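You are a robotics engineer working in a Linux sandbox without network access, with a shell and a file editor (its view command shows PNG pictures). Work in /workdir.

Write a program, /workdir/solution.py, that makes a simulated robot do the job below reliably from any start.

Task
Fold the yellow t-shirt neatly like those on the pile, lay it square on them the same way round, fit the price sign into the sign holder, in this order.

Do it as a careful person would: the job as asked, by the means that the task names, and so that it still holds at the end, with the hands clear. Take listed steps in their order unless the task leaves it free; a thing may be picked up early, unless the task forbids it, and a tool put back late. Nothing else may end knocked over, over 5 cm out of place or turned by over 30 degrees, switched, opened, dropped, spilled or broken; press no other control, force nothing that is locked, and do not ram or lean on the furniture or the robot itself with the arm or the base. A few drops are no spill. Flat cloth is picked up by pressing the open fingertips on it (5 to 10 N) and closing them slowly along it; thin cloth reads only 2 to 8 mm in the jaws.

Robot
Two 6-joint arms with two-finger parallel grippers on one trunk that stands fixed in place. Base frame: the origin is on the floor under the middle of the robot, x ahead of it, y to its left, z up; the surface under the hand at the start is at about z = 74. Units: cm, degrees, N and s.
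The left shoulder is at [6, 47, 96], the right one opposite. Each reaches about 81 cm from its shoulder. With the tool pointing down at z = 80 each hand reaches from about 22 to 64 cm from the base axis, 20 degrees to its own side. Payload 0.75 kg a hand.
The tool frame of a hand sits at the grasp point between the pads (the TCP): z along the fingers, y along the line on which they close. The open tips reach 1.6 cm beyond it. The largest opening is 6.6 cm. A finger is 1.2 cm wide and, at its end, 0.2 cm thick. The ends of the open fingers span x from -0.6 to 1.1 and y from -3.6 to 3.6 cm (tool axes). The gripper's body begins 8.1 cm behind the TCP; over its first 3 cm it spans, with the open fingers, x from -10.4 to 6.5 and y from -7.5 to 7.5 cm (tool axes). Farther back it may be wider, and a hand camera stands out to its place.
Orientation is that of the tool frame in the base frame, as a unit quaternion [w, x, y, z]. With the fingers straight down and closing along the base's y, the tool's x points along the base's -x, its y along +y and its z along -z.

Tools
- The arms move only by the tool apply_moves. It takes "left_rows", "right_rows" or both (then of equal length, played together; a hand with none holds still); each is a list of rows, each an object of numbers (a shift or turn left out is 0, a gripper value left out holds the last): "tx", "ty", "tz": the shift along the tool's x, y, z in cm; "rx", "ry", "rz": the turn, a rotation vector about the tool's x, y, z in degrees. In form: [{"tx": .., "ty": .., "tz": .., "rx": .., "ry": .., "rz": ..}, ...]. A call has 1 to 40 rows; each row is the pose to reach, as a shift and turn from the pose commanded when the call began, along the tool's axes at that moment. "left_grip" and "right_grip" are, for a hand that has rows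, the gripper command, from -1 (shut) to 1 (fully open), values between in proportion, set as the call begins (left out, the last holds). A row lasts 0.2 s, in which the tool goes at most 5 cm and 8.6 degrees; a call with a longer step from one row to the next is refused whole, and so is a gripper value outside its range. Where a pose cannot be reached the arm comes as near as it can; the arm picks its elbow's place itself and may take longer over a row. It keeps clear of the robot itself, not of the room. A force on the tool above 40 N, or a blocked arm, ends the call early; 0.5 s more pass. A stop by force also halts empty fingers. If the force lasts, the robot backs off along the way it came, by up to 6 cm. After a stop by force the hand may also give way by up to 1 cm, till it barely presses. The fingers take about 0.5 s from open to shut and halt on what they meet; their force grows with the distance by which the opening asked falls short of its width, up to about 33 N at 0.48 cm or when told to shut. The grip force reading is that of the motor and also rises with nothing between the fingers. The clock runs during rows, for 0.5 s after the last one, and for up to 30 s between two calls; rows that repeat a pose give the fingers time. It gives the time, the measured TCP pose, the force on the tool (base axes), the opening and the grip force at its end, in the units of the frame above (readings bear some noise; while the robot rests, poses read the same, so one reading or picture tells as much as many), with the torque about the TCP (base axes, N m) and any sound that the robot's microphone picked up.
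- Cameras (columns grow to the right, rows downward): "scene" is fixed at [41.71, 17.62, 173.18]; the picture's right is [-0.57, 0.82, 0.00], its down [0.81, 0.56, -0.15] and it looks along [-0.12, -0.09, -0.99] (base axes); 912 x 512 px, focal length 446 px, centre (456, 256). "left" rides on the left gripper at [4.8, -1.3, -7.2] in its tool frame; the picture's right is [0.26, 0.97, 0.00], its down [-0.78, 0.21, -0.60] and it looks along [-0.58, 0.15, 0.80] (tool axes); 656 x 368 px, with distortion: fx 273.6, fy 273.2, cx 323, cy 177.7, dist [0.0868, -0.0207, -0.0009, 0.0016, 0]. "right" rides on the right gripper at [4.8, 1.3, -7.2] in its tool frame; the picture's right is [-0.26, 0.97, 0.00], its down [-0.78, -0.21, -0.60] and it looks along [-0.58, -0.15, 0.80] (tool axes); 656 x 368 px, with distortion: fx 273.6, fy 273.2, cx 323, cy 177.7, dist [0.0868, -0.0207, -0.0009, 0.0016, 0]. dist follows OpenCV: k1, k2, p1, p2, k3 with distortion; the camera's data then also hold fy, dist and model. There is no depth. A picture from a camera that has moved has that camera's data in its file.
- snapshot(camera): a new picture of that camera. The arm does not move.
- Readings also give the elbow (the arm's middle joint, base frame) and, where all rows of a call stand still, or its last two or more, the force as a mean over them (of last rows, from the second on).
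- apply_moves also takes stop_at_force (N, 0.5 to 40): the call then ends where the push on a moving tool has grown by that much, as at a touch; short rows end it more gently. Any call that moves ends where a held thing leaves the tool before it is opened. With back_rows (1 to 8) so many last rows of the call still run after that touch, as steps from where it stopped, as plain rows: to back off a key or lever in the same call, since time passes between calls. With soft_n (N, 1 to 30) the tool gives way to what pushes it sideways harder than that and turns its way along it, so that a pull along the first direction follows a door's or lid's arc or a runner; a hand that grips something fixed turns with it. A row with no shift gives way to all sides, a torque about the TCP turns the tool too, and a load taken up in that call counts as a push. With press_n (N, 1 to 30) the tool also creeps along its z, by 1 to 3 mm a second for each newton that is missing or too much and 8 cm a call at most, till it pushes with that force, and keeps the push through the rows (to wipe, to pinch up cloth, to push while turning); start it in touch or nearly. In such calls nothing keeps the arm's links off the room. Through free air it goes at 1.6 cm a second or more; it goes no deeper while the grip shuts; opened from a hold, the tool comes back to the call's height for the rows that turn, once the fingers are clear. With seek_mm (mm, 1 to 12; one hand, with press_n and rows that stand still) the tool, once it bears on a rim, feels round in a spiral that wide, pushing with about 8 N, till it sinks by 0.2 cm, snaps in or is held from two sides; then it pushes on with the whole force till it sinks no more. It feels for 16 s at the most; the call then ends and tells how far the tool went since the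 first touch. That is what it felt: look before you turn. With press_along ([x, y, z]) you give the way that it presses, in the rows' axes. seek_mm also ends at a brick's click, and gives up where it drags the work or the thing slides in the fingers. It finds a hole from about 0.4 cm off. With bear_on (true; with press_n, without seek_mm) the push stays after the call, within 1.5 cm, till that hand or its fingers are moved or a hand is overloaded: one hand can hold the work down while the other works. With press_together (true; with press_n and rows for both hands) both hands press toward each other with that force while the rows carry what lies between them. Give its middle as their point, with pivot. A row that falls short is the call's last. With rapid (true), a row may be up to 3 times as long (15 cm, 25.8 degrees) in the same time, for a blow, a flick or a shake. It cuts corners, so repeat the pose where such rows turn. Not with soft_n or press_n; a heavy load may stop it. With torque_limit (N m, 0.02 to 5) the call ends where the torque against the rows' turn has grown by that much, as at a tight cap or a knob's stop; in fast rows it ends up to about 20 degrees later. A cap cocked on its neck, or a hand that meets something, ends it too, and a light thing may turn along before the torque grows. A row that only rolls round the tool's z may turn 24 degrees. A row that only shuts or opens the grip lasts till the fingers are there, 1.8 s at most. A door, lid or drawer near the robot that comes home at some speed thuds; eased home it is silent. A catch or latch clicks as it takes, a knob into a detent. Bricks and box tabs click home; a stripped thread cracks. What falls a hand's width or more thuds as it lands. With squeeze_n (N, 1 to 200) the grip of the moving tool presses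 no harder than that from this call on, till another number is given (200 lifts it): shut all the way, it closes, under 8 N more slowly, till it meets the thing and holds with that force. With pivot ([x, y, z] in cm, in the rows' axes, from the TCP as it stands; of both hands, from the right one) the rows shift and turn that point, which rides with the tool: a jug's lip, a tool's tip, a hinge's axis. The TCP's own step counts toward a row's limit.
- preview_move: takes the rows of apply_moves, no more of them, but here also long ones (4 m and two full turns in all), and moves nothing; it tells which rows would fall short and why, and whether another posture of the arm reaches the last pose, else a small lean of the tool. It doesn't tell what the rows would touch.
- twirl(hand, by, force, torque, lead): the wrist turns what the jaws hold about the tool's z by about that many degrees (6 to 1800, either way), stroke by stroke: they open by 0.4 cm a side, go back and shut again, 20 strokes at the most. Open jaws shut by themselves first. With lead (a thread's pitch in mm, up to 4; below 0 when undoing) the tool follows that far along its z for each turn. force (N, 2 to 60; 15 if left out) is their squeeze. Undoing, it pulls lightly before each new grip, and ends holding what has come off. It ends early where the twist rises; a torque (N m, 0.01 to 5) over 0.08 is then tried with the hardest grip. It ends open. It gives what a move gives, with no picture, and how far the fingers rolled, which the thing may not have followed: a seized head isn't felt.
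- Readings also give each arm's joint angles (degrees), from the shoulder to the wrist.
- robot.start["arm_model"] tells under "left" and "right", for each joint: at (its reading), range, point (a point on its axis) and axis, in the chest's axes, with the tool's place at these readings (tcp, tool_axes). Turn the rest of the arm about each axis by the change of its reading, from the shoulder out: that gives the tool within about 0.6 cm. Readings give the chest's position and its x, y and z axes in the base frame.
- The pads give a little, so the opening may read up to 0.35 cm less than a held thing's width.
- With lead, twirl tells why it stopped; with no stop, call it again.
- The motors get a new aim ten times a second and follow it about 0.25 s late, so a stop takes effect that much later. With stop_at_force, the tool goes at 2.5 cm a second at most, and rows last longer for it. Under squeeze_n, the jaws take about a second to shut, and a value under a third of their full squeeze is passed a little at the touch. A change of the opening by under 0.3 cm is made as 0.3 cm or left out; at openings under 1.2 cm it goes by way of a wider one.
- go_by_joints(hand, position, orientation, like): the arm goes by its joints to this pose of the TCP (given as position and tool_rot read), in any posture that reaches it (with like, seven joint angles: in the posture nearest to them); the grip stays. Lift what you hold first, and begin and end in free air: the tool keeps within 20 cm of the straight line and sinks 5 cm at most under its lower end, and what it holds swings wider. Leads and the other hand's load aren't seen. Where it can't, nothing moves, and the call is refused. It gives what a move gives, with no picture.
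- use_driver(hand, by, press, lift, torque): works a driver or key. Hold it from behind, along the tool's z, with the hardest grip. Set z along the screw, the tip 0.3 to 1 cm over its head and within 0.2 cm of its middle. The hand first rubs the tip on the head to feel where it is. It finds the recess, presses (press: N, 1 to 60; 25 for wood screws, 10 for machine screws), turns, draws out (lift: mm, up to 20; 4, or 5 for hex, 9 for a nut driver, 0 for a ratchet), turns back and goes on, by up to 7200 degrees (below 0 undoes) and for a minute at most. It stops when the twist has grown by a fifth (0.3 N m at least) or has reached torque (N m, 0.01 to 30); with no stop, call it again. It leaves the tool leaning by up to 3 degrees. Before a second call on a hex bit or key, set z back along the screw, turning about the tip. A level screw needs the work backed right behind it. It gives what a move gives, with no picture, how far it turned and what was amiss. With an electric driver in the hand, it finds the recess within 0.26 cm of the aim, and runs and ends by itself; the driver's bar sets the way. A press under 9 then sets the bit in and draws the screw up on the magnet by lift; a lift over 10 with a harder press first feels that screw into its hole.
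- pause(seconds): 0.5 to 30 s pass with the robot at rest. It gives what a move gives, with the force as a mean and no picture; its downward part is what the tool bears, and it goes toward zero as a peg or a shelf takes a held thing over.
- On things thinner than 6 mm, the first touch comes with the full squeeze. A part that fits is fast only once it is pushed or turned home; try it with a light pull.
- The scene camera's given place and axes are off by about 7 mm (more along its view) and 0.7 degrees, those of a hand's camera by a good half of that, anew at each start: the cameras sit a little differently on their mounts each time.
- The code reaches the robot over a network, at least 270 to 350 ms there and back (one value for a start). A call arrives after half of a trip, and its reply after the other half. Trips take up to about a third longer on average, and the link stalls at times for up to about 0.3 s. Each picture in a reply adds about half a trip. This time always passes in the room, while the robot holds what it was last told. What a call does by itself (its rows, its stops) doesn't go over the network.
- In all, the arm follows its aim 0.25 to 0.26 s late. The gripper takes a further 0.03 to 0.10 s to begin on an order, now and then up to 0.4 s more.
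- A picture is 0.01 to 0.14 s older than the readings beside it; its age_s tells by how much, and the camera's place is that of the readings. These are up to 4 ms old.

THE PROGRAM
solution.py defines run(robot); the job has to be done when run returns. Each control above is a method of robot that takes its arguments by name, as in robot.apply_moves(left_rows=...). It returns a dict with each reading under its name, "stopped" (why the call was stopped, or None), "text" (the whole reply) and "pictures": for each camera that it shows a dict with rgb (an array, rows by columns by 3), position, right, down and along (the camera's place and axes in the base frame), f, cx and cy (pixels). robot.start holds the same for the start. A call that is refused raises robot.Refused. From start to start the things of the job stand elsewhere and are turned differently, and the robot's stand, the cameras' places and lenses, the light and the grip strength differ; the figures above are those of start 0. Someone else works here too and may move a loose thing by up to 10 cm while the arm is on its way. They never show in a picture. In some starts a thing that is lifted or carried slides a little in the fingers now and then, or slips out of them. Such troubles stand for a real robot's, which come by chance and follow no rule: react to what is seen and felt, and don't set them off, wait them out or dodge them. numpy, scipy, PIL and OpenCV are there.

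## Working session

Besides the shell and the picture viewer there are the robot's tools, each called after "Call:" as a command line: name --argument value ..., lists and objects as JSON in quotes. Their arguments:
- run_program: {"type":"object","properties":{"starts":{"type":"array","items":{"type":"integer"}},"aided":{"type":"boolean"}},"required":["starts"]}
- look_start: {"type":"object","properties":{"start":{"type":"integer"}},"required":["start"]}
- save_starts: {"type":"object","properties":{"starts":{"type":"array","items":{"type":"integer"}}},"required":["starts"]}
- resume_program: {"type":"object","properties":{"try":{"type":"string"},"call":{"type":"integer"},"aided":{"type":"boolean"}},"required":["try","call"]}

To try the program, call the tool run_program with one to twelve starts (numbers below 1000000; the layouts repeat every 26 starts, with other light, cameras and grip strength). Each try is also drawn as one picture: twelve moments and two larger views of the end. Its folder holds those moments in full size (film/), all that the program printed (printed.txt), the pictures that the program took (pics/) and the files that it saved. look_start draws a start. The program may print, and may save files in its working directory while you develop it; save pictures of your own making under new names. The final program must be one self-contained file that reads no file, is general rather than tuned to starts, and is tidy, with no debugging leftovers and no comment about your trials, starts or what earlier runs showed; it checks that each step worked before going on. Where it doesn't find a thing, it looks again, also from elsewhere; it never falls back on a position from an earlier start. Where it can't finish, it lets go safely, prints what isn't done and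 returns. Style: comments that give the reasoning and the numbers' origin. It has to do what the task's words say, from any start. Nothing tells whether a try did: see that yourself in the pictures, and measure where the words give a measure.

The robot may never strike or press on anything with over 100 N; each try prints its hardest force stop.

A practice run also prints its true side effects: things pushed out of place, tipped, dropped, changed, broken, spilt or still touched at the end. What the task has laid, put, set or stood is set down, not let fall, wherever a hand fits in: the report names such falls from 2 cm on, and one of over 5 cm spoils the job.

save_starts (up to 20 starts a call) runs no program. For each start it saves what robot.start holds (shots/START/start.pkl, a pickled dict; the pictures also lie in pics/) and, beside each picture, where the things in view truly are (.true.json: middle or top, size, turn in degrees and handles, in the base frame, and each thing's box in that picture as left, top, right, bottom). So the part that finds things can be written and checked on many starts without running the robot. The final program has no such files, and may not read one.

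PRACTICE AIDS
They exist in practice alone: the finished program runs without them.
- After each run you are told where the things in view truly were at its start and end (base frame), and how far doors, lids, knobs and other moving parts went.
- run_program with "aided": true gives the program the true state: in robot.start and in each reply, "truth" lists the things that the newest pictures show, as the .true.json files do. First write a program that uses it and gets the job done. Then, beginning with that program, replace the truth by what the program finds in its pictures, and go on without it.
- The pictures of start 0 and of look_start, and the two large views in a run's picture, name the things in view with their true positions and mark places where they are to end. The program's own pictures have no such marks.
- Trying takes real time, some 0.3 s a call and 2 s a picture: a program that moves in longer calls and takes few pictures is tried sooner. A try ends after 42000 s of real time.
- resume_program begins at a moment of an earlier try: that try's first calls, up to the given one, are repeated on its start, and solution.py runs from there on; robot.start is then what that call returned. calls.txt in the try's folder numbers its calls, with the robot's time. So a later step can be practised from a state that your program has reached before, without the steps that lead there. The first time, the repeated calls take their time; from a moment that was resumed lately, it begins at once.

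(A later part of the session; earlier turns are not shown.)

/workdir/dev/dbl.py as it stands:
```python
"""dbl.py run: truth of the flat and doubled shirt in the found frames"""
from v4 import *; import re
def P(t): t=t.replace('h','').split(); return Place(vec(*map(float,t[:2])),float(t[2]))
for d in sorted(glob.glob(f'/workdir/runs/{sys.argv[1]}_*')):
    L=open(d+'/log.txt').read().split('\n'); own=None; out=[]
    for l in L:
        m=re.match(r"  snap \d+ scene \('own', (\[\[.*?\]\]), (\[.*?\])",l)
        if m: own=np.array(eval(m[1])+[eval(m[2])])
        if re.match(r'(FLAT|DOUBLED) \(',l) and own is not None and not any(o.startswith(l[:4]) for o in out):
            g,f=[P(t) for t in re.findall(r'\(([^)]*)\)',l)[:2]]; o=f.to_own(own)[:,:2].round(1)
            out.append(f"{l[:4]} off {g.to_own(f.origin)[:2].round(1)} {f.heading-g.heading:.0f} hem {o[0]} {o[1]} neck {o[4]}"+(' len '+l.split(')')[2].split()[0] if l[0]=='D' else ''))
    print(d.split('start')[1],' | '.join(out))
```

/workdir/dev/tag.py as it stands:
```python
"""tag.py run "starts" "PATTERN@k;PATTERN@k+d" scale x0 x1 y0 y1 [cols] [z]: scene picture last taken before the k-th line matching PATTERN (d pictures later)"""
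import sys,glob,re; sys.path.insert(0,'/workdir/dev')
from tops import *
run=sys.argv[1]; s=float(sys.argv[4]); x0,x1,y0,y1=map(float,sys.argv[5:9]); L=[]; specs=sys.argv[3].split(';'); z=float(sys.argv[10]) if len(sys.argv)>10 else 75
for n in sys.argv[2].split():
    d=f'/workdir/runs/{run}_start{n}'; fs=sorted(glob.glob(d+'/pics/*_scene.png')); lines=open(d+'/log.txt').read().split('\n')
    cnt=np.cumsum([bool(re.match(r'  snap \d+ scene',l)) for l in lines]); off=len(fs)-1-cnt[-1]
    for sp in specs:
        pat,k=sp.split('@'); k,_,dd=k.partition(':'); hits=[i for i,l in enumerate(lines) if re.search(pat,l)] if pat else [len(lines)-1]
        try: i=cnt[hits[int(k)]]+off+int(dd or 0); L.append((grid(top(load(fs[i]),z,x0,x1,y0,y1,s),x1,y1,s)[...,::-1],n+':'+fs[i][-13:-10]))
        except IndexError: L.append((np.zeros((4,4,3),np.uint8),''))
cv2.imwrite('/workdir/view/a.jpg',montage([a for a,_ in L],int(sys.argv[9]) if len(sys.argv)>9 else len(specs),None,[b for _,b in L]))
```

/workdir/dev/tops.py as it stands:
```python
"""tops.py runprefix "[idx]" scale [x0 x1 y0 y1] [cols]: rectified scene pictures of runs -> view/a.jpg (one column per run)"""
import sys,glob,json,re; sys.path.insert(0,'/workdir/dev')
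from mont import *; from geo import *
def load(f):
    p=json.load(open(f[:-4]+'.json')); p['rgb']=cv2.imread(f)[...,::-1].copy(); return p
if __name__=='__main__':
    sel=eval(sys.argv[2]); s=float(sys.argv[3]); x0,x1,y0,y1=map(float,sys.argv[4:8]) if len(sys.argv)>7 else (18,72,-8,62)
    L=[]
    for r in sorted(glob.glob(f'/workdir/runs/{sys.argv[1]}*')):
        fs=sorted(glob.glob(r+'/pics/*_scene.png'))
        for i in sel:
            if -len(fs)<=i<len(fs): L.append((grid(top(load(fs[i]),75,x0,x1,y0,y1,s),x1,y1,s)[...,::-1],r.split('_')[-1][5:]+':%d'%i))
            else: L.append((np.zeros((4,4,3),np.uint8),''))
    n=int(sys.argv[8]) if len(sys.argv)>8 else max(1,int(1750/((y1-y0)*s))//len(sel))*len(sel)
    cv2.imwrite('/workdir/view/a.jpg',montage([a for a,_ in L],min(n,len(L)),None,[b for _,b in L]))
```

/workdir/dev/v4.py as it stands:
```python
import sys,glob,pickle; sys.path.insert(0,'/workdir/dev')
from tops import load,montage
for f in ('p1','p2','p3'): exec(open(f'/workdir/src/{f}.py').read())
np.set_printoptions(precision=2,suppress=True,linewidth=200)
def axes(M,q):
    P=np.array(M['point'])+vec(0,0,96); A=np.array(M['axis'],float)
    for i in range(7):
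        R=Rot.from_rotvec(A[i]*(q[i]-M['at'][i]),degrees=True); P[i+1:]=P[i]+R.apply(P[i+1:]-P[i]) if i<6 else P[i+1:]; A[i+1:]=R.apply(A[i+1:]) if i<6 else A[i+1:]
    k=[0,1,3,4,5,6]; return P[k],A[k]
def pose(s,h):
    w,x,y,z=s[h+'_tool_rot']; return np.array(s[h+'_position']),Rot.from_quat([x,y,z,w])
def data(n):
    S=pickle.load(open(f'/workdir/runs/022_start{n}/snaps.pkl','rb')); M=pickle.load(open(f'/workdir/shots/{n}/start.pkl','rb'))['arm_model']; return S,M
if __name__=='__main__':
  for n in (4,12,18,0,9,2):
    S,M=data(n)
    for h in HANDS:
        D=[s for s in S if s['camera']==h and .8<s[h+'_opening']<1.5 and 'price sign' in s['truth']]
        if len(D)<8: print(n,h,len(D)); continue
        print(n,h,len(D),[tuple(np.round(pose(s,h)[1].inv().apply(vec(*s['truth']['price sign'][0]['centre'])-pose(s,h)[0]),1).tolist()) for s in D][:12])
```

Call:
run_program --starts '[24,5,4,15,9,12,14,19,2,1,23,16]' --aided true

```text
start 24: the program ran to its end; ended at 305 s after 147 calls; force stops 0; side effects: none; picture: runs/029_start24/film.png
truly, at the start (base frame, cm): yellow t-shirt middle [50.4, 37.1, 77.2], its own corners (two of the hem, then the upper outer ends) [[42.1, 37.0, 74.2], [49.2, 37.7, 74.2], [53.4, 26.1, 74.1], [46.0, 45.3, 74.1]], the middle of its top edge [57.7, 33.3, 74.5], 19% lying open; price sign middle [44.4, -10.8, 76.5], turned -124.0 degrees; sign holder top [33.5, 1.0, 74.6], turned -90.0 degrees; folded yellow t-shirt middle [55.8, 6.0, 77.1], turned -88.0 degrees; lacquer tin middle [41.0, -26.0, 77.1], turned 0.0 degrees; folded yellow t-shirt middle [55.7, 6.4, 75.0], turned -90.0 degrees; lacquer tin middle [42.0, -36.0, 77.1], turned 0.0 degrees
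truly, at the end (base frame, cm): yellow t-shirt middle [54.9, 5.3, 79.3], its own corners (two of the hem, then the upper outer ends) [[60.7, 5.0, 78.7], [64.9, 1.8, 78.3], [58.7, 3.8, 78.5], [56.3, 5.6, 78.9]], the middle of its top edge [65.5, 4.7, 78.6], 31% lying open; price sign middle [33.0, 0.8, 77.1], turned -90.0 degrees; sign holder top [33.5, 1.0, 74.6], turned -90.0 degrees; lacquer tin middle [40.5, -46.0, 77.1], turned 0.0 degrees; striped napkin middle [45.9, 71.3, 76.5], its own corners [[38.1, 72.8, 74.1], [42.1, 65.0, 74.2], [41.5, 62.2, 74.1], [56.1, 75.6, 75.0]], 19% lying open; lacquer tin middle [42.0, -36.0, 77.1], turned 0.0 degrees

start 5: the program ran to its end; ended at 434 s after 219 calls; force stops 0; side effects: none; picture: runs/029_start5/film.png
truly, at the start (base frame, cm): yellow t-shirt middle [53.8, 39.2, 77.2], its own corners (two of the hem, then the upper outer ends) [[46.8, 34.7, 74.2], [52.4, 39.1, 74.2], [62.2, 31.6, 74.1], [45.6, 43.8, 74.1]], the middle of its top edge [61.9, 40.0, 74.5], 19% lying open; price sign middle [45.0, -11.0, 76.5], turned -122.0 degrees; sign holder top [38.5, 1.0, 74.6], turned -90.0 degrees; folded yellow t-shirt middle [58.0, 4.3, 77.1], turned -89.0 degrees; folded yellow t-shirt middle [57.8, 4.6, 75.0], turned -92.0 degrees; lacquer tin middle [46.0, -26.0, 77.1], turned 0.0 degrees; lacquer tin middle [47.0, -36.0, 77.1], turned 0.0 degrees
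truly, at the end (base frame, cm): yellow t-shirt middle [52.2, 5.6, 79.5], its own corners (two of the hem, then the upper outer ends) [[51.6, 3.7, 79.3], [47.8, 11.5, 80.3], [58.6, 0.4, 78.7], [53.6, 5.4, 78.6]], the middle of its top edge [66.0, 4.5, 78.3], 31% lying open; price sign middle [43.3, -11.6, 76.5], turned 60.0 degrees; sign holder top [38.5, 1.0, 74.6], turned -90.0 degrees; lacquer tin middle [45.5, -46.0, 77.1], turned 0.0 degrees; striped napkin middle [50.9, 71.3, 76.5], its own corners [[43.1, 72.8, 74.1], [47.1, 65.0, 74.2], [46.5, 62.2, 74.1], [61.1, 75.6, 75.0]], 19% lying open; lacquer tin middle [47.0, -36.0, 77.1], turned 0.0 degrees
EXC Trouble('the sign cannot be picked up')

start 4: the program ran to its end; ended at 332 s after 163 calls; force stops 0; side effects: fair pile was pushed out of place; picture: runs/029_start4/film.png
truly, at the start (base frame, cm): yellow t-shirt middle [59.2, 42.2, 77.2], its own corners (two of the hem, then the upper outer ends) [[51.1, 40.1, 74.2], [57.9, 42.5, 74.2], [64.9, 32.3, 74.1], [52.8, 49.1, 74.1]], the middle of its top edge [67.1, 40.4, 74.5], 19% lying open; price sign middle [39.5, -7.9, 76.5], turned -74.0 degrees; sign holder top [38.5, 6.0, 74.6], turned -90.0 degrees; lacquer tin middle [46.0, -21.0, 77.1], turned 0.0 degrees; folded yellow t-shirt middle [66.2, 11.5, 77.1], turned -86.0 degrees; folded yellow t-shirt middle [66.3, 12.0, 75.0], turned -89.0 degrees; lacquer tin middle [47.0, -31.0, 77.1], turned 0.0 degrees
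truly, at the end (base frame, cm): yellow t-shirt middle [44.9, 24.5, 75.4], its own corners (two of the hem, then the upper outer ends) [[58.2, 36.8, 74.2], [51.5, 14.8, 78.6], [45.9, 9.2, 75.8], [50.8, 39.1, 74.2]], the middle of its top edge [55.1, 22.4, 74.7], 47% lying open; price sign middle [38.0, 5.9, 77.1], turned -90.0 degrees; sign holder top [38.5, 6.0, 74.6], turned -90.0 degrees; striped napkin middle [50.9, 76.3, 76.5], its own corners [[43.0, 77.8, 74.1], [47.0, 70.0, 74.2], [46.5, 67.3, 74.1], [61.0, 80.6, 75.0]], 19% lying open; lacquer tin middle [45.5, -41.0, 77.1], turned 0.0 degrees
the shirt does not lie neatly doubled

start 15: the program ran to its end; ended at 266 s after 127 calls; force stops 0; side effects: fair pile was pushed out of place; picture: runs/029_start15/film.png
truly, at the start (base frame, cm): yellow t-shirt middle [53.2, 30.0, 77.2], its own corners (two of the hem, then the upper outer ends) [[45.1, 32.1, 74.2], [52.2, 30.9, 74.2], [53.3, 18.6, 74.1], [51.0, 39.1, 74.1]], the middle of its top edge [59.2, 24.6, 74.5], 19% lying open; price sign middle [52.0, -11.2, 76.5], turned -58.0 degrees; sign holder top [38.5, 1.0, 74.6], turned -90.0 degrees; lacquer tin middle [46.0, -26.0, 77.1], turned 0.0 degrees; lacquer tin middle [47.0, -36.0, 77.1], turned 0.0 degrees
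truly, at the end (base frame, cm): yellow t-shirt middle [51.8, 19.7, 76.0], its own corners (two of the hem, then the upper outer ends) [[66.0, 30.4, 74.2], [58.9, 5.0, 78.3], [47.2, -0.3, 75.4], [58.5, 38.4, 74.9]], the middle of its top edge [61.0, 17.7, 78.6], 49% lying open; price sign middle [38.4, 0.9, 77.1], turned -90.0 degrees; sign holder top [38.5, 1.0, 74.6], turned -90.0 degrees; lacquer tin middle [45.5, -46.0, 77.1], turned 0.0 degrees; striped napkin middle [50.9, 71.3, 76.5], its own corners [[43.0, 72.8, 74.1], [47.0, 65.0, 74.2], [46.5, 62.3, 74.1], [61.0, 75.6, 75.0]], 19% lying open; lacquer tin middle [47.0, -36.0, 77.1], turned 0.0 degrees
the shirt does not lie neatly doubled

start 9: the program ran to its end; ended at 206 s after 97 calls; force stops 0; side effects: none; picture: runs/029_start9/film.png
truly, at the start (base frame, cm): yellow t-shirt middle [61.3, 32.9, 77.2], its own corners (two of the hem, then the upper outer ends) [[53.1, 31.5, 74.2], [60.0, 33.3, 74.2], [66.1, 22.6, 74.1], [55.5, 40.3, 74.1]], the middle of its top edge [69.0, 30.5, 74.5], 19% lying open; price sign middle [34.7, -17.1, 76.5], turned -94.0 degrees; sign holder top [38.5, -4.0, 74.6], turned -90.0 degrees; folded yellow t-shirt middle [59.9, -8.0, 77.1], turned -82.0 degrees; folded yellow t-shirt middle [59.8, -7.2, 75.0], turned -85.0 degrees; lacquer tin middle [46.0, -31.0, 77.1], turned 0.0 degrees; lacquer tin middle [47.0, -41.0, 77.1], turned 0.0 degrees
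truly, at the end (base frame, cm): yellow t-shirt middle [57.7, 20.6, 75.0], its own corners (two of the hem, then the upper outer ends) [[53.7, 37.8, 74.6], [34.9, 23.4, 75.1], [44.3, 3.6, 77.5], [80.1, 28.3, 74.9]], the middle of its top edge [62.0, 14.6, 74.2], 66% lying open; price sign middle [38.0, -4.1, 77.1], turned -90.0 degrees; sign holder top [38.5, -4.0, 74.6], turned -90.0 degrees; lacquer tin middle [45.5, -51.0, 77.1], turned 0.0 degrees; striped napkin middle [50.9, 66.3, 76.5], its own corners [[43.0, 67.8, 74.1], [47.0, 60.0, 74.2], [46.5, 57.3, 74.1], [61.0, 70.6, 75.0]], 19% lying open; lacquer tin middle [47.0, -41.0, 77.1], turned 0.0 degrees
the shirt does not lie spread out

start 12: the program ran to its end; ended at 320 s after 173 calls; force stops 1, the hardest at 40 N; side effects: fair pile was pushed out of place; picture: runs/029_start12/film.png
truly, at the start (base frame, cm): yellow t-shirt middle [57.2, 28.2, 77.2], its own corners (two of the hem, then the upper outer ends) [[49.0, 27.2, 74.2], [56.0, 28.6, 74.2], [61.5, 17.6, 74.1], [51.9, 35.9, 74.1]], the middle of its top edge [64.8, 25.3, 74.5], 19% lying open; price sign middle [41.8, -19.0, 76.5], turned -71.0 degrees; sign holder top [33.5, -9.0, 74.6], turned -90.0 degrees; lacquer tin middle [41.0, -36.0, 77.1], turned 0.0 degrees
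truly, at the end (base frame, cm): yellow t-shirt middle [37.5, 20.3, 74.7], its own corners (two of the hem, then the upper outer ends) [[46.5, 36.5, 74.2], [43.5, 8.4, 74.1], [41.8, 7.4, 76.7], [40.1, 40.3, 74.1]], the middle of its top edge [49.2, 20.1, 74.9], 48% lying open; price sign middle [33.5, -9.1, 77.1], turned -93.0 degrees; sign holder top [33.5, -9.0, 74.6], turned -90.0 degrees; lacquer tin middle [40.5, -56.0, 77.1], turned 0.0 degrees; striped napkin middle [45.9, 61.3, 76.5], its own corners [[38.1, 62.8, 74.1], [42.0, 55.0, 74.2], [41.5, 52.2, 74.1], [56.1, 65.6, 75.0]], 19% lying open; lacquer tin middle [42.0, -46.0, 77.1], turned 0.0 degrees; lacquer tin middle [41.0, -36.0, 77.1], turned 0.0 degrees
the fingers get no hold of the cloth

start 14: the program ran to its end; ended at 270 s after 127 calls; force stops 0; side effects: none; picture: runs/029_start14/film.png
truly, at the start (base frame, cm): yellow t-shirt middle [52.5, 30.1, 77.2], its own corners (two of the hem, then the upper outer ends) [[44.3, 31.9, 74.2], [51.4, 30.9, 74.2], [53.0, 18.7, 74.1], [50.0, 39.1, 74.1]], the middle of its top edge [58.7, 24.8, 74.5], 19% lying open; price sign middle [39.0, -18.4, 76.5], turned -115.0 degrees; sign holder top [38.5, -4.0, 74.6], turned -90.0 degrees; folded yellow t-shirt middle [59.0, -2.6, 77.1], turned -99.0 degrees; folded yellow t-shirt middle [58.8, -2.8, 75.0], turned -101.0 degrees; lacquer tin middle [46.0, -31.0, 77.1], turned 0.0 degrees; lacquer tin middle [47.0, -41.0, 77.1], turned 0.0 degrees
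truly, at the end (base frame, cm): yellow t-shirt middle [51.6, -4.4, 79.8], its own corners (two of the hem, then the upper outer ends) [[48.6, -9.3, 78.4], [44.6, 6.4, 74.2], [54.3, -2.4, 80.5], [55.4, -4.6, 78.3]], the middle of its top edge [63.4, -4.3, 78.3], 25% lying open; price sign middle [38.5, -3.9, 77.1], turned -89.0 degrees; sign holder top [38.5, -4.0, 74.6], turned -90.0 degrees; lacquer tin middle [45.5, -51.0, 77.1], turned 0.0 degrees; striped napkin middle [50.9, 66.3, 76.5], its own corners [[43.0, 67.8, 74.1], [47.0, 60.0, 74.2], [46.5, 57.3, 74.1], [61.0, 70.6, 75.0]], 19% lying open; lacquer tin middle [47.0, -41.0, 77.1], turned 0.0 degrees

start 19: the program ran to its end; ended at 192 s after 91 calls; force stops 0; side effects: fair pile was pushed out of place; picture: runs/029_start19/film.png
truly, at the start (base frame, cm): yellow t-shirt middle [60.5, 17.1, 77.2], its own corners (two of the hem, then the upper outer ends) [[52.3, 16.2, 74.2], [59.3, 17.6, 74.2], [64.7, 6.5, 74.1], [55.3, 24.9, 74.1]], the middle of its top edge [68.1, 14.2, 74.5], 19% lying open; price sign middle [34.6, -15.6, 76.5], turned -66.0 degrees; sign holder top [38.5, -14.0, 74.6], turned -90.0 degrees; folded yellow t-shirt middle [57.4, -16.0, 77.1], turned -83.0 degrees; folded yellow t-shirt middle [57.5, -15.3, 75.0], turned -86.0 degrees
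truly, at the end (base frame, cm): yellow t-shirt middle [51.9, 14.5, 75.1], its own corners (two of the hem, then the upper outer ends) [[51.0, 31.1, 74.8], [31.6, 12.8, 74.2], [35.4, -0.3, 74.3], [73.6, 22.4, 74.8]], the middle of its top edge [56.0, 8.5, 74.6], 51% lying open; price sign middle [38.4, -14.0, 77.1], turned -91.0 degrees; sign holder top [38.5, -14.0, 74.6], turned -90.0 degrees; lacquer tin middle [45.5, -61.0, 77.1], turned 0.0 degrees; lacquer tin middle [47.0, -51.0, 77.1], turned 0.0 degrees; striped napkin middle [50.9, 56.3, 76.5], its own corners [[43.1, 57.8, 74.1], [47.0, 50.0, 74.2], [46.5, 47.2, 74.1], [61.1, 60.6, 75.0]], 19% lying open; lacquer tin middle [46.0, -41.0, 77.1], turned 0.0 degrees
the shirt does not lie spread out

start 2: the program ran to its end; ended at 195 s after 91 calls; force stops 0; side effects: fair pile was pushed out of place; picture: runs/029_start2/film.png
truly, at the start (base frame, cm): yellow t-shirt middle [53.9, 14.6, 77.2], its own corners (two of the hem, then the upper outer ends) [[45.9, 12.1, 74.2], [52.5, 14.8, 74.2], [60.0, 5.0, 74.1], [47.2, 21.2, 74.1]], the middle of its top edge [61.9, 13.2, 74.5], 19% lying open; price sign middle [37.7, -30.6, 76.5], turned -76.0 degrees; sign holder top [33.5, -19.0, 74.6], turned -90.0 degrees; folded yellow t-shirt middle [55.6, -19.7, 77.1], turned -88.0 degrees; folded yellow t-shirt middle [55.5, -19.4, 75.0], turned -91.0 degrees; lacquer tin middle [41.0, -46.0, 77.1], turned 0.0 degrees; lacquer tin middle [42.0, -56.0, 77.1], turned 0.0 degrees
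truly, at the end (base frame, cm): yellow t-shirt middle [55.3, 13.3, 75.7], its own corners (two of the hem, then the upper outer ends) [[40.6, 21.3, 74.2], [47.2, -1.8, 74.1], [52.1, -6.6, 78.9], [65.6, 35.5, 74.4]], the middle of its top edge [58.1, 14.6, 74.2], 40% lying open; price sign middle [33.4, -19.0, 77.1], turned -90.0 degrees; sign holder top [33.5, -19.0, 74.6], turned -90.0 degrees; lacquer tin middle [40.5, -66.0, 77.1], turned 0.0 degrees; lacquer tin middle [42.0, -56.0, 77.1], turned 0.0 degrees; lacquer tin middle [41.0, -46.0, 77.1], turned 0.0 degrees; striped napkin middle [45.9, 51.3, 76.5], its own corners [[38.1, 52.8, 74.1], [42.0, 45.0, 74.2], [41.5, 42.2, 74.1], [56.1, 55.6, 75.0]], 19% lying open
the shirt does not lie spread out

start 1: the program ran to its end; ended at 302 s after 163 calls; force stops 0; side effects: fair pile was pushed out of place; picture: runs/029_start1/film.png
truly, at the start (base frame, cm): yellow t-shirt middle [54.6, 22.5, 77.2], its own corners (two of the hem, then the upper outer ends) [[46.5, 24.6, 74.2], [53.6, 23.4, 74.2], [54.7, 11.1, 74.1], [52.5, 31.6, 74.1]], the middle of its top edge [60.6, 17.0, 74.5], 19% lying open; price sign middle [40.5, -13.0, 76.5], turned -100.0 degrees; sign holder top [38.5, -4.0, 74.6], turned -90.0 degrees; folded yellow t-shirt middle [57.2, -1.8, 77.1], turned -76.0 degrees; folded yellow t-shirt middle [57.1, -0.9, 75.0], turned -78.0 degrees; lacquer tin middle [46.0, -31.0, 77.1], turned 0.0 degrees; cinnamon tin middle [70.0, 55.0, 76.3], turned -90.0 degrees; lacquer tin middle [47.0, -41.0, 77.1], turned 0.0 degrees; striped napkin middle [50.9, 66.3, 76.5], its own corners [[43.1, 67.8, 74.1], [47.1, 60.0, 74.2], [46.5, 57.2, 74.1], [61.1, 70.6,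 75.0]], 19% lying open
truly, at the end (base frame, cm): yellow t-shirt middle [51.4, 19.3, 75.1], its own corners (two of the hem, then the upper outer ends) [[49.4, 39.6, 74.3], [29.2, 17.2, 74.4], [36.0, 5.1, 74.1], [73.4, 29.2, 74.1]], the middle of its top edge [56.1, 12.1, 74.3], 56% lying open; price sign middle [38.4, -4.2, 77.1], turned -90.0 degrees; sign holder top [38.5, -4.0, 74.6], turned -90.0 degrees; lacquer tin middle [45.5, -51.0, 77.1], turned 0.0 degrees; striped napkin middle [50.9, 66.3, 76.5], its own corners [[43.1, 67.8, 74.1], [47.1, 60.0, 74.2], [46.5, 57.2, 74.1], [61.1, 70.6, 75.0]], 19% lying open; lacquer tin middle [47.0, -41.0, 77.1], turned 0.0 degrees
the fingers get no hold of the cloth

start 23: the program ran to its end; ended at 512 s after 249 calls; force stops 1, the hardest at 40 N; side effects: fair pile was pushed out of place; fair pile was pushed out of place; picture: runs/029_start23/film.png
truly, at the start (base frame, cm): yellow t-shirt middle [57.9, 29.6, 77.2], its own corners (two of the hem, then the upper outer ends) [[49.6, 29.2, 74.2], [56.7, 30.1, 74.2], [61.4, 18.7, 74.1], [53.1, 37.7, 74.1]], the middle of its top edge [65.3, 26.2, 74.5], 19% lying open; price sign middle [46.4, -18.3, 76.5], turned -68.0 degrees; sign holder top [43.5, -9.0, 74.6], turned -90.0 degrees
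truly, at the end (base frame, cm): yellow t-shirt middle [46.9, 6.8, 75.8], its own corners (two of the hem, then the upper outer ends) [[60.7, 17.9, 74.2], [48.1, -9.6, 78.7], [38.8, -12.0, 79.3], [56.4, 26.1, 75.6]], the middle of its top edge [57.4, 1.2, 76.3], 48% lying open; sign holder top [43.5, -9.0, 74.6], turned -90.0 degrees; lacquer tin middle [50.5, -56.0, 77.1], turned 0.0 degrees; striped napkin middle [55.9, 61.3, 76.5], its own corners [[48.1, 62.8, 74.1], [52.0, 55.0, 74.2], [51.5, 52.2, 74.1], [66.1, 65.6, 75.0]], 19% lying open; lacquer tin middle [52.0, -46.0, 77.1], turned 0.0 degrees
the fingers get no hold of the cloth
EXC Trouble('the sign cannot be picked up')

start 16: the program ran to its end; ended at 281 s after 131 calls; force stops 0; side effects: none; picture: runs/029_start16/film.png
truly, at the start (base frame, cm): yellow t-shirt middle [57.1, 33.7, 77.2], its own corners (two of the hem, then the upper outer ends) [[49.6, 30.0, 74.2], [55.8, 33.7, 74.2], [64.6, 25.2, 74.1], [49.5, 39.1, 74.1]], the middle of its top edge [65.2, 33.5, 74.5], 19% lying open; price sign middle [32.4, -7.5, 76.5], turned -120.0 degrees; sign holder top [33.5, 1.0, 74.6], turned -90.0 degrees; folded yellow t-shirt middle [56.0, -2.8, 77.1], turned -91.0 degrees; folded yellow t-shirt middle [55.9, -2.7, 75.0], turned -94.0 degrees; lacquer tin middle [41.0, -26.0, 77.1], turned 0.0 degrees; lacquer tin middle [42.0, -36.0, 77.1], turned 0.0 degrees
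truly, at the end (base frame, cm): yellow t-shirt middle [52.1, -5.2, 79.9], its own corners (two of the hem, then the upper outer ends) [[49.3, -10.2, 78.3], [44.2, 0.0, 75.9], [55.5, -4.4, 80.6], [56.1, -4.6, 78.9]], the middle of its top edge [64.4, -3.4, 78.8], 26% lying open; price sign middle [32.4, -7.5, 76.5], turned -120.0 degrees; sign holder top [33.5, 1.0, 74.6], turned -90.0 degrees; lacquer tin middle [40.5, -46.0, 77.1], turned 0.0 degrees; striped napkin middle [45.9, 71.3, 76.5], its own corners [[38.1, 72.8, 74.1], [42.1, 65.0, 74.2], [41.5, 62.2, 74.1], [56.1, 75.6, 75.0]], 19% lying open; lacquer tin middle [42.0, -36.0, 77.1], turned 0.0 degrees
EXC Trouble('the sign cannot be picked up')
```

```bash
cd /workdir; for n in 24 5 4 15 9 12 14 19 2 1 23 16; do echo "== $n $(grep -E '^(TIPS|CHEAT|PILE want|TROUBLE|FLAT \(|DOUBLED \()' runs/029_start$n/log.txt | sed -E 's/^(FLAT|DOUBLED) \([^)]*\)/\1/; s/([0-9]\.[0-9][0-9])[0-9]+/\1/g; s/  +/ /g' | cut -c1-105 | tr '\n' '|')"; done; cd dev; python3 dbl.py 029; cd ..; python3 dev/tag.py 029 "24 5 4 15 9 12 14 19 2 1 23 16" "^FLAT PLAN@0:-1;^FLAT \(@0" 4.4 22 80 -10 56 6
```

```text
== 24 TIPS 0.4 0.6|TIPS 0.5 1.4|FLAT (39.9 38.6 h-67.0) 1.0 0.74 1.0 [25.44 1.51 26.29 2.92]|DOUBLED (37.5 25.6 h-15.0) 21.46 1.99 7.48 [1. 0.75 1. 0.44]|
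== 5 TIPS 0.5 0.6|TIPS 0.1 0.2|TIPS 0.3 0.6|TIPS 0.8 0.5|TIPS 1.1 0.4|PILE want (56.6 5.9 h-0.2) got (56.5 5.7 h0.6) 0.56|TIPS 1.1 0.4|TIPS 1.2 0.5|FLAT (39.5 40.2 h-65.5) 1.0 0.60 0.95 [24.36 2.12 25.01 3.45]|DOUBLED (39.1 23.7 h-18.2) 21.36 -2.37 -13.07 [1. 0.74 1. 0.38]|
== 4 TIPS 0.9 0.7|TIPS 1.2 1.1|TIPS 1.2 1.2|PILE want (56.8 9.1 h3.5) got (57.6 9.5 h2.2) 0.66|TIPS 1.2 1.2|FLAT (34.6 43.7 h-54.2) 1.0 0.47 1.0 None|FLAT (34.5 43.0 h-54.0) 0.56 0.65 0.95 None|DOUBLED (34.9 25.7 h-9.8) 21.14 1.84 2.93 [1. 0.81 1. 0.13]|DOUBLED (35.1 25.6 h-8.6) 20.85 0.6 1.98 [1. 0.71 1. 0.05]|TROUBLE the shirt does not lie neatly doubled|
== 15 TIPS 0.2 1.0|TIPS 0.6 0.9|TIPS 0.9 1.4|PILE want (58.8 7.9 h-1.3) got (59.4 8.1 h-0.2) 1.07|TIPS 0.9 1.4|FLAT (42.8 40.3 h-61.2) 1.0 0.64 1.0 [25.8 2.46 26.32 3.37]|DOUBLED (42.4 22.7 h-12.7) 20.21 -2.46 -8.4 [1. 0.59 1. 0.02]|DOUBLED (42.4 22.9 h-13.8) 21.28 0.01 -0.41 [1. 0.63 1. 0.14]|TROUBLE the shirt does not lie neatly doubled|
== 9 TIPS 5.5 1.1|CHEAT right|TIPS 0.8 0.9|PILE want (57.6 -5.9 h-1.8) got (57.8 -6.1 h2.6) 3.28|TIPS 0.8 0.9|FLAT (45.3 35.7 h-50.9) 0.99 0.47 0.95 [25.02 2.11 26.27 3.82]|FLAT (44.5 36.9 h-47.8) 0.96 0.44 0.95 None|TROUBLE the shirt does not lie spread out|
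== 12 TIPS 6.2 1.1|CHEAT right|TIPS 0.9 0.9|PILE want (56.4 -2.4 h9.3) got (56.5 -2.7 h8.4) 0.09|TIPS 0.9 0.9|FLAT (39.6 37.1 h-48.0) 0.72 0.86 1.0 [25.13 1.54 26.43 3.26]|DOUBLED (28.0 19.9 h5.9) 21.88 -1.14 -4.62 [1. 0.77 1. 0.34]|TROUBLE the fingers get no hold of the cloth|
== 14 TIPS 0.6 1.3|TIPS 1.0 1.5|PILE want (57.2 -3.7 h-11.0) got (57.0 -3.7 h-16.4) 0.15|TIPS 1.0 1.5|FLAT (44.5 39.6 h-63.9) 1.0 0.71 0.95 [24.41 1.84 25.54 3.53]|DOUBLED (41.3 32.4 h-56.3) 23.33 1.8 3.21 [1. 0.8 1. 0.75]|
== 19 TIPS 0.8 0.8|TIPS 1.1 1.3|PILE want (57.5 -5.7 h-3.1) got (57.5 -6.6 h-4.6) 0.4|TIPS 1.1 1.3|FLAT (39.7 24.7 h-41.2) 1.0 0.47 0.75 None|FLAT (41.7 23.8 h-41.2) 1.0 0.48 0.9 None|TROUBLE the shirt does not lie spread out|
== 2 TIPS 0.4 0.4|TIPS 0.7 0.8|PILE want (50.2 -13.2 h-17.8) got (50.6 -14.0 h-15.5) 0.91|TIPS 1.2 0.8|FLAT (44.2 6.9 h16.7) 1.0 0.44 0.5 None|FLAT (54.8 26.6 h-70.1) 1.0 0.41 0.6 None|TROUBLE the shirt does not lie spread out|
== 1 TIPS 1.3 0.7|TIPS 1.6 1.1|FLAT (38.8 28.5 h-37.8) 1.0 0.77 0.95 None|TROUBLE the fingers get no hold of the cloth|
== 23 TIPS 0.7 0.1|TIPS 1.1 0.0|PILE want (58.7 -1.2 h8.3) got (58.8 -2.0 h9.1) 1.19|TIPS 1.3 0.3|TIPS 1.5 0.1|FLAT (45.2 38.8 h-57.9) 1.0 0.67 0.95 [23.64 1.9 24.1 3.34]|DOUBLED (38.7 10.9 h-3.1) 22.65 -1.42 -6.53 [1. 0.69 1. 0.34]|TROUBLE the fingers get no hold of the cloth|
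== 16 TIPS 0.4 1.3|TIPS 0.4 0.9|FLAT (31.0 34.6 h-25.8) 0.76 0.76 1.0 [26.25 1.76 27.49 3.34]|DOUBLED (40.0 32.0 h-59.5) 23.3 0.45 1.35 [1. 0.76 1. 0.78]|
1 FLAT off [-14.8  -6.1] 17 hem [-0.2 13.8] [ -0.6 -15.8] neck [24.4 -1.6]
12 FLAT off [-20.9   2.2] -3 hem [ 0.8 15.2] [  0.8 -15.5] neck [29.8 -0.8] | DOUB off [0.3 0.8] 1 hem [20.2 14.6] [ 14.2 -13. ] neck [21.1 -2. ] len 21.88
14 FLAT off [-22.8   5.2] -9 hem [ 0.7 13.5] [  1.2 -15.4] neck [26.9 -0.9] | DOUB off [-0.8  1.6] -6 hem [18.5 15.8] [ 19.5 -16. ] neck [22.5  0.9] len 23.33
15 FLAT off [-20.8   4.2] -6 hem [ 0.7 14.8] [  0.5 -15.1] neck [22.5 -1.2] | DOUB off [0.  1.1] 2 hem [21.3 12.7] [ 20.  -13.6] neck [19.2 -0.8] len 20.21
16 FLAT off [-22.2   0.8] -1 hem [ 1.5 15. ] [  0.9 -14.7] neck [30.4 -0.1] | DOUB off [-0.1  1.1] -4 hem [18.2 17. ] [ 20.1 -14.5] neck [22.5 -0.1] len 23.3
19 FLAT off [-12.9  -6.8] 19 hem [ 4.3 12.3] [  1.7 -14.3] neck [22.9 -1.5]
2 FLAT off [ -4.7 -11. ] 32 hem [ 0.7 14.8] [ 0.4 -9.2] neck [15.5  3.4]
23 FLAT off [-21.3   2.6] -3 hem [-0.  14.3] [  0.3 -14.9] neck [25.4 -1.5] | DOUB off [-0.6 -0.7] 2 hem [19.7 14.6] [ 18.1 -13.8] neck [21.7 -1.3] len 22.65
24 FLAT off [-22.    3.3] -7 hem [ 0.7 14.7] [  0.6 -15.2] neck [21.  -0.1] | DOUB off [-0.1  2. ] 0 hem [15.1 13.4] [ 19.9 -12.8] neck [21.2 -0.7] len 21.46
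4 FLAT off [-24.    0.6] -4 hem [ 0.7 12.3] [  5.4 -11. ] neck [25.  -1.3] | DOUB off [-1.4 -0.1] 0 hem [21.1 14.9] [18.2 -7.9] neck [20.5  0.2] len 21.14
5 FLAT off [-23.2   2.4] -6 hem [ 0.6 13.2] [  1.8 -13.2] neck [23.8 -1.2] | DOUB off [0.2 0.2] 2 hem [20.  15.2] [ 19.3 -14.6] neck [20.6 -0.5] len 21.36
9 FLAT off [-19.4   4.5] -6 hem [3.7 7.8] [  3.  -15.8] neck [26.9 -0.3]
```

View /workdir/view/a.jpg

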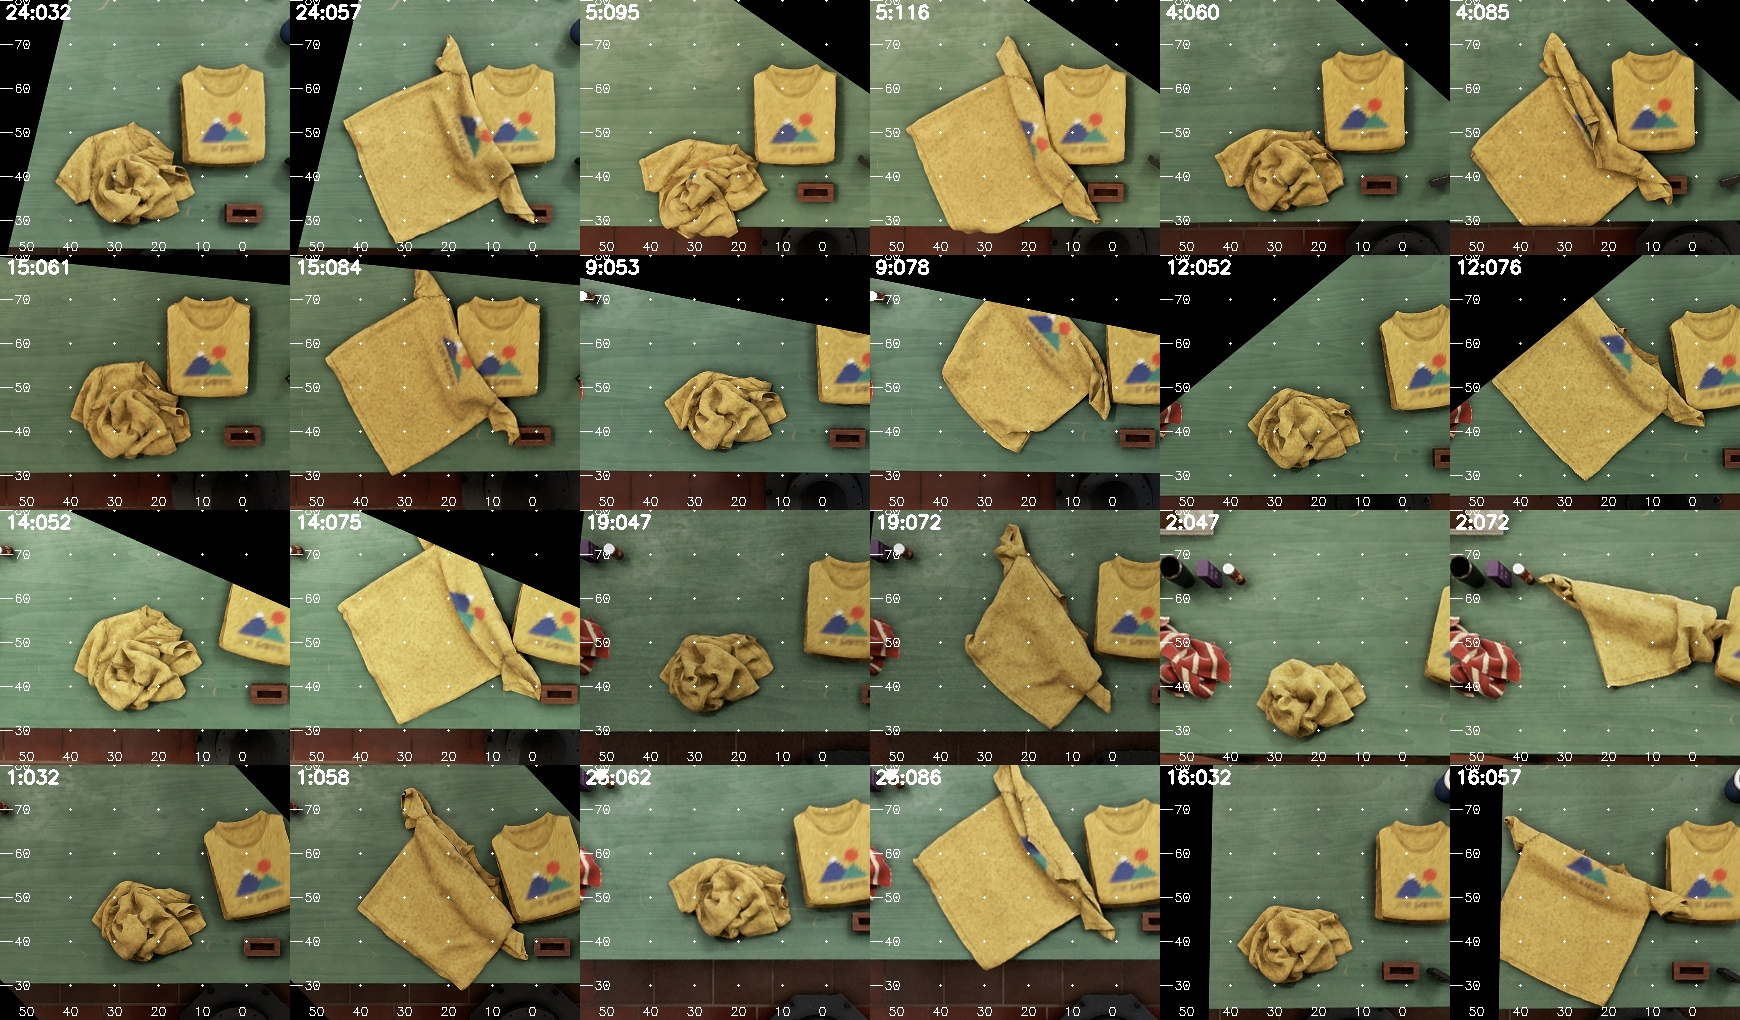

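```bash
cd /workdir; for n in 19 2 1 9; do echo "$n $(ls runs/029_start$n/film | tr '\n' ' ')"; grep -E "^\[[0-9]+ (carry|spread)" runs/029_start$n/log.txt | head -4 | cut -c1-200; done
```

```text
19 00_0s.png 01_11s.png 02_19s.png 03_30s.png 04_47s.png 05_62s.png 06_77s.png 07_85s.png 08_113s.png 09_133s.png 10_167s.png 11_192s.png 
[48 carry t=110.1 w=1197] r [42.1  8.  94.7] e[-0.2 -0.1 -4.3] F[ 0 -1 -3] o0.35 g9.5 q[32  3 70  0] | l [ 43.   15.  136.8] e[ 1.1 -0.6 -2.2] F[ 0  1 -3] o0.29 g2.4 q[70 -1 36  1] 
[49 spread t=113.4 w=1275] l [ 43.   14.9 136.9] e[ 1.2 -0.8 -2.1] F[ 4 -3  3] o0.29 g2.6 q[70  0 35  1] | r [42.1  8.2 96.8] e[-0.2  0.1 -2.2] F[2 3 0] o0.35 g9.0 q[32  2 70  0] 
[50 carry t=118.2 w=1376] r [ 22.7  25.2 115. ] e[ 0.2  0.4 -1.7] F[-1 -6 -1] o0.35 g9.1 q[30  3 28  0] | l [ 60.1  46.6 114.5] e[-0.  -0.1 -0.8] F[-7  0 -5] o0.29 g2.4 q[40  1 89  0] 
[51 carry t=123.1 w=1492] l [74.4 21.9 80.8] e[-0.3  0.2 -0.8] F[0 0 1] o0.29 g2.4 q[43  0 26  1] | r [36.2 -0.2 80.1] e[-0.3  0.  -0.3] F[1 2 2] o0.35 g8.5 q[77  2 46  0] 
2 00_0s.png 01_11s.png 02_20s.png 03_30s.png 04_48s.png 05_63s.png 06_78s.png 07_86s.png 08_115s.png 09_134s.png 10_167s.png 11_195s.png 
[48 carry t=111.6 w=1236] r [41.9  8.1 95.4] e[-0.2 -0.2 -3.6] F[ 2  2 -1] o0.34 g7.8 q[33 -1 70  0] | l [ 43.3  15.1 136.9] e[ 1.3 -0.7 -2.1] F[1 0 0] o0.37 g6.4 q[70  0 36  0] 
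[49 spread t=114.8 w=1319] l [ 43.3  15.1 137.1] e[ 1.3 -0.8 -1.9] F[ 3 -3  3] o0.37 g6.5 q[70  0 35  0] | r [41.9  8.4 98.1] e[-0.1  0.1 -0.9] F[-1 -1 -1] o0.34 g8.1 q[31  0 70  0] 
[50 carry t=119.2 w=1422] r [ 24.8   1.4 112.7] e[ 0.1  0.7 -2.3] F[ 1  0 -3] o0.34 g7.5 q[ 33   0 103   0] | l [ 36.5  43.2 114.1] e[ 0.4 -0.1 -0.9] F[ 4 -2  2] o0.37 g6.6 q[93  1 90  0] 
[51 carry t=124.0 w=1529] l [63.5 36.2 80. ] e[-0.6  0.4 -0.6] F[-5  2  1] o0.37 g6.0 q[66  0 52  0] | r [51.9 -6.8 82.5] e[-0.7  0.  -0.5] F[-6 -5  0] o0.34 g7.8 q[53 -1 61  0] 
1 00_0s.png 01_13s.png 02_28s.png 03_47s.png 04_60s.png 05_85s.png 06_107s.png 07_127s.png 08_160s.png 09_203s.png 10_249s.png 11_302s.png 
[37 carry t=85.2 w=1177] r [41.6  8.  95.2] e[ 0.  -0.1 -3.8] F[ 3  3 -1] o0.41 g9.9 q[34 -1 69  1] | l [ 43.   15.2 136.7] e[ 0.8 -0.7 -2.3] F[ 0  0 -3] o0.22 g4.1 q[71 -1 35  0] 
[38 spread t=88.4 w=1249] l [ 43.1  15.3 137.3] e[ 0.9 -0.7 -1.7] F[ 3 -2  3] o0.22 g4.4 q[70  0 35 -1] | r [41.7  8.  97.6] e[ 0.1 -0.1 -1.4] F[-4 -7 -2] o0.41 g9.9 q[35 -1 69  0] 
[39 carry t=92.6 w=1339] r [ 21.4  25.8 114.8] e[ 0.5  0.6 -1.9] F[-1 -9 -3] o0.41 g10.1 q[31 -2 26  2] | l [ 58.   50.6 114.2] e[-0.2 -0.3 -1. ] F[-7  0 -4] o0.22 g4.4 q[39 -1 96  0] 
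[40 carry t=97.6 w=1443] l [74.4 27.  80.7] e[-0.4  0.2 -0.8] F[-2  1  1] o0.22 g4.7 q[40 -1 36  0] | r [37.6  1.5 80.2] e[-0.1 -0.  -0.4] F[1 2 2] o0.41 g9.5 q[69 -1 51  1] 
9 00_0s.png 01_12s.png 02_20s.png 03_32s.png 04_45s.png 05_64s.png 06_77s.png 07_94s.png 08_116s.png 09_143s.png 10_169s.png 11_206s.png 
[53 carry t=121.2 w=1245] r [42.8  7.4 95.6] e[ 0.4 -0.3 -3.4] F[4 5 0] o0.33 g8.6 q[35  2 68 -1] | l [ 42.7  15.3 136.9] e[ 0.9 -0.8 -2.1] F[ 0  1 -2] o0.35 g10.1 q[71  0 36  0] 
[54 spread t=124.5 w=1328] l [ 42.5  15.2 137.4] e[ 0.8 -0.8 -1.6] F[ 3 -4  3] o0.35 g9.4 q[70 -1 36  0] | r [42.6  7.4 97.2] e[ 0.2 -0.4 -1.8] F[-3 -5 -1] o0.33 g8.5 q[37  2 67 -1] 
[55 carry t=128.9 w=1434] r [ 25.6  18.1 115.1] e[ 0.6 -0.2 -1.2] F[-2 -7 -4] o0.33 g7.8 q[38  3 48 -1] | l [ 55.6  49.9 114.5] e[-0.1 -0.3 -0.5] F[-6 -1 -4] o0.35 g9.6 q[ 40   0 101  -1] 
[56 carry t=133.7 w=1553] l [76.  29.6 81. ] e[-0.3  0.1 -0.6] F[0 0 2] o0.35 g10.1 q[43  0 29 -1] | r [45.4 -2.2 82.5] e[ 0.   0.1 -0.4] F[0 2 2] o0.33 g8.3 q[61  2 56 -1] 
```

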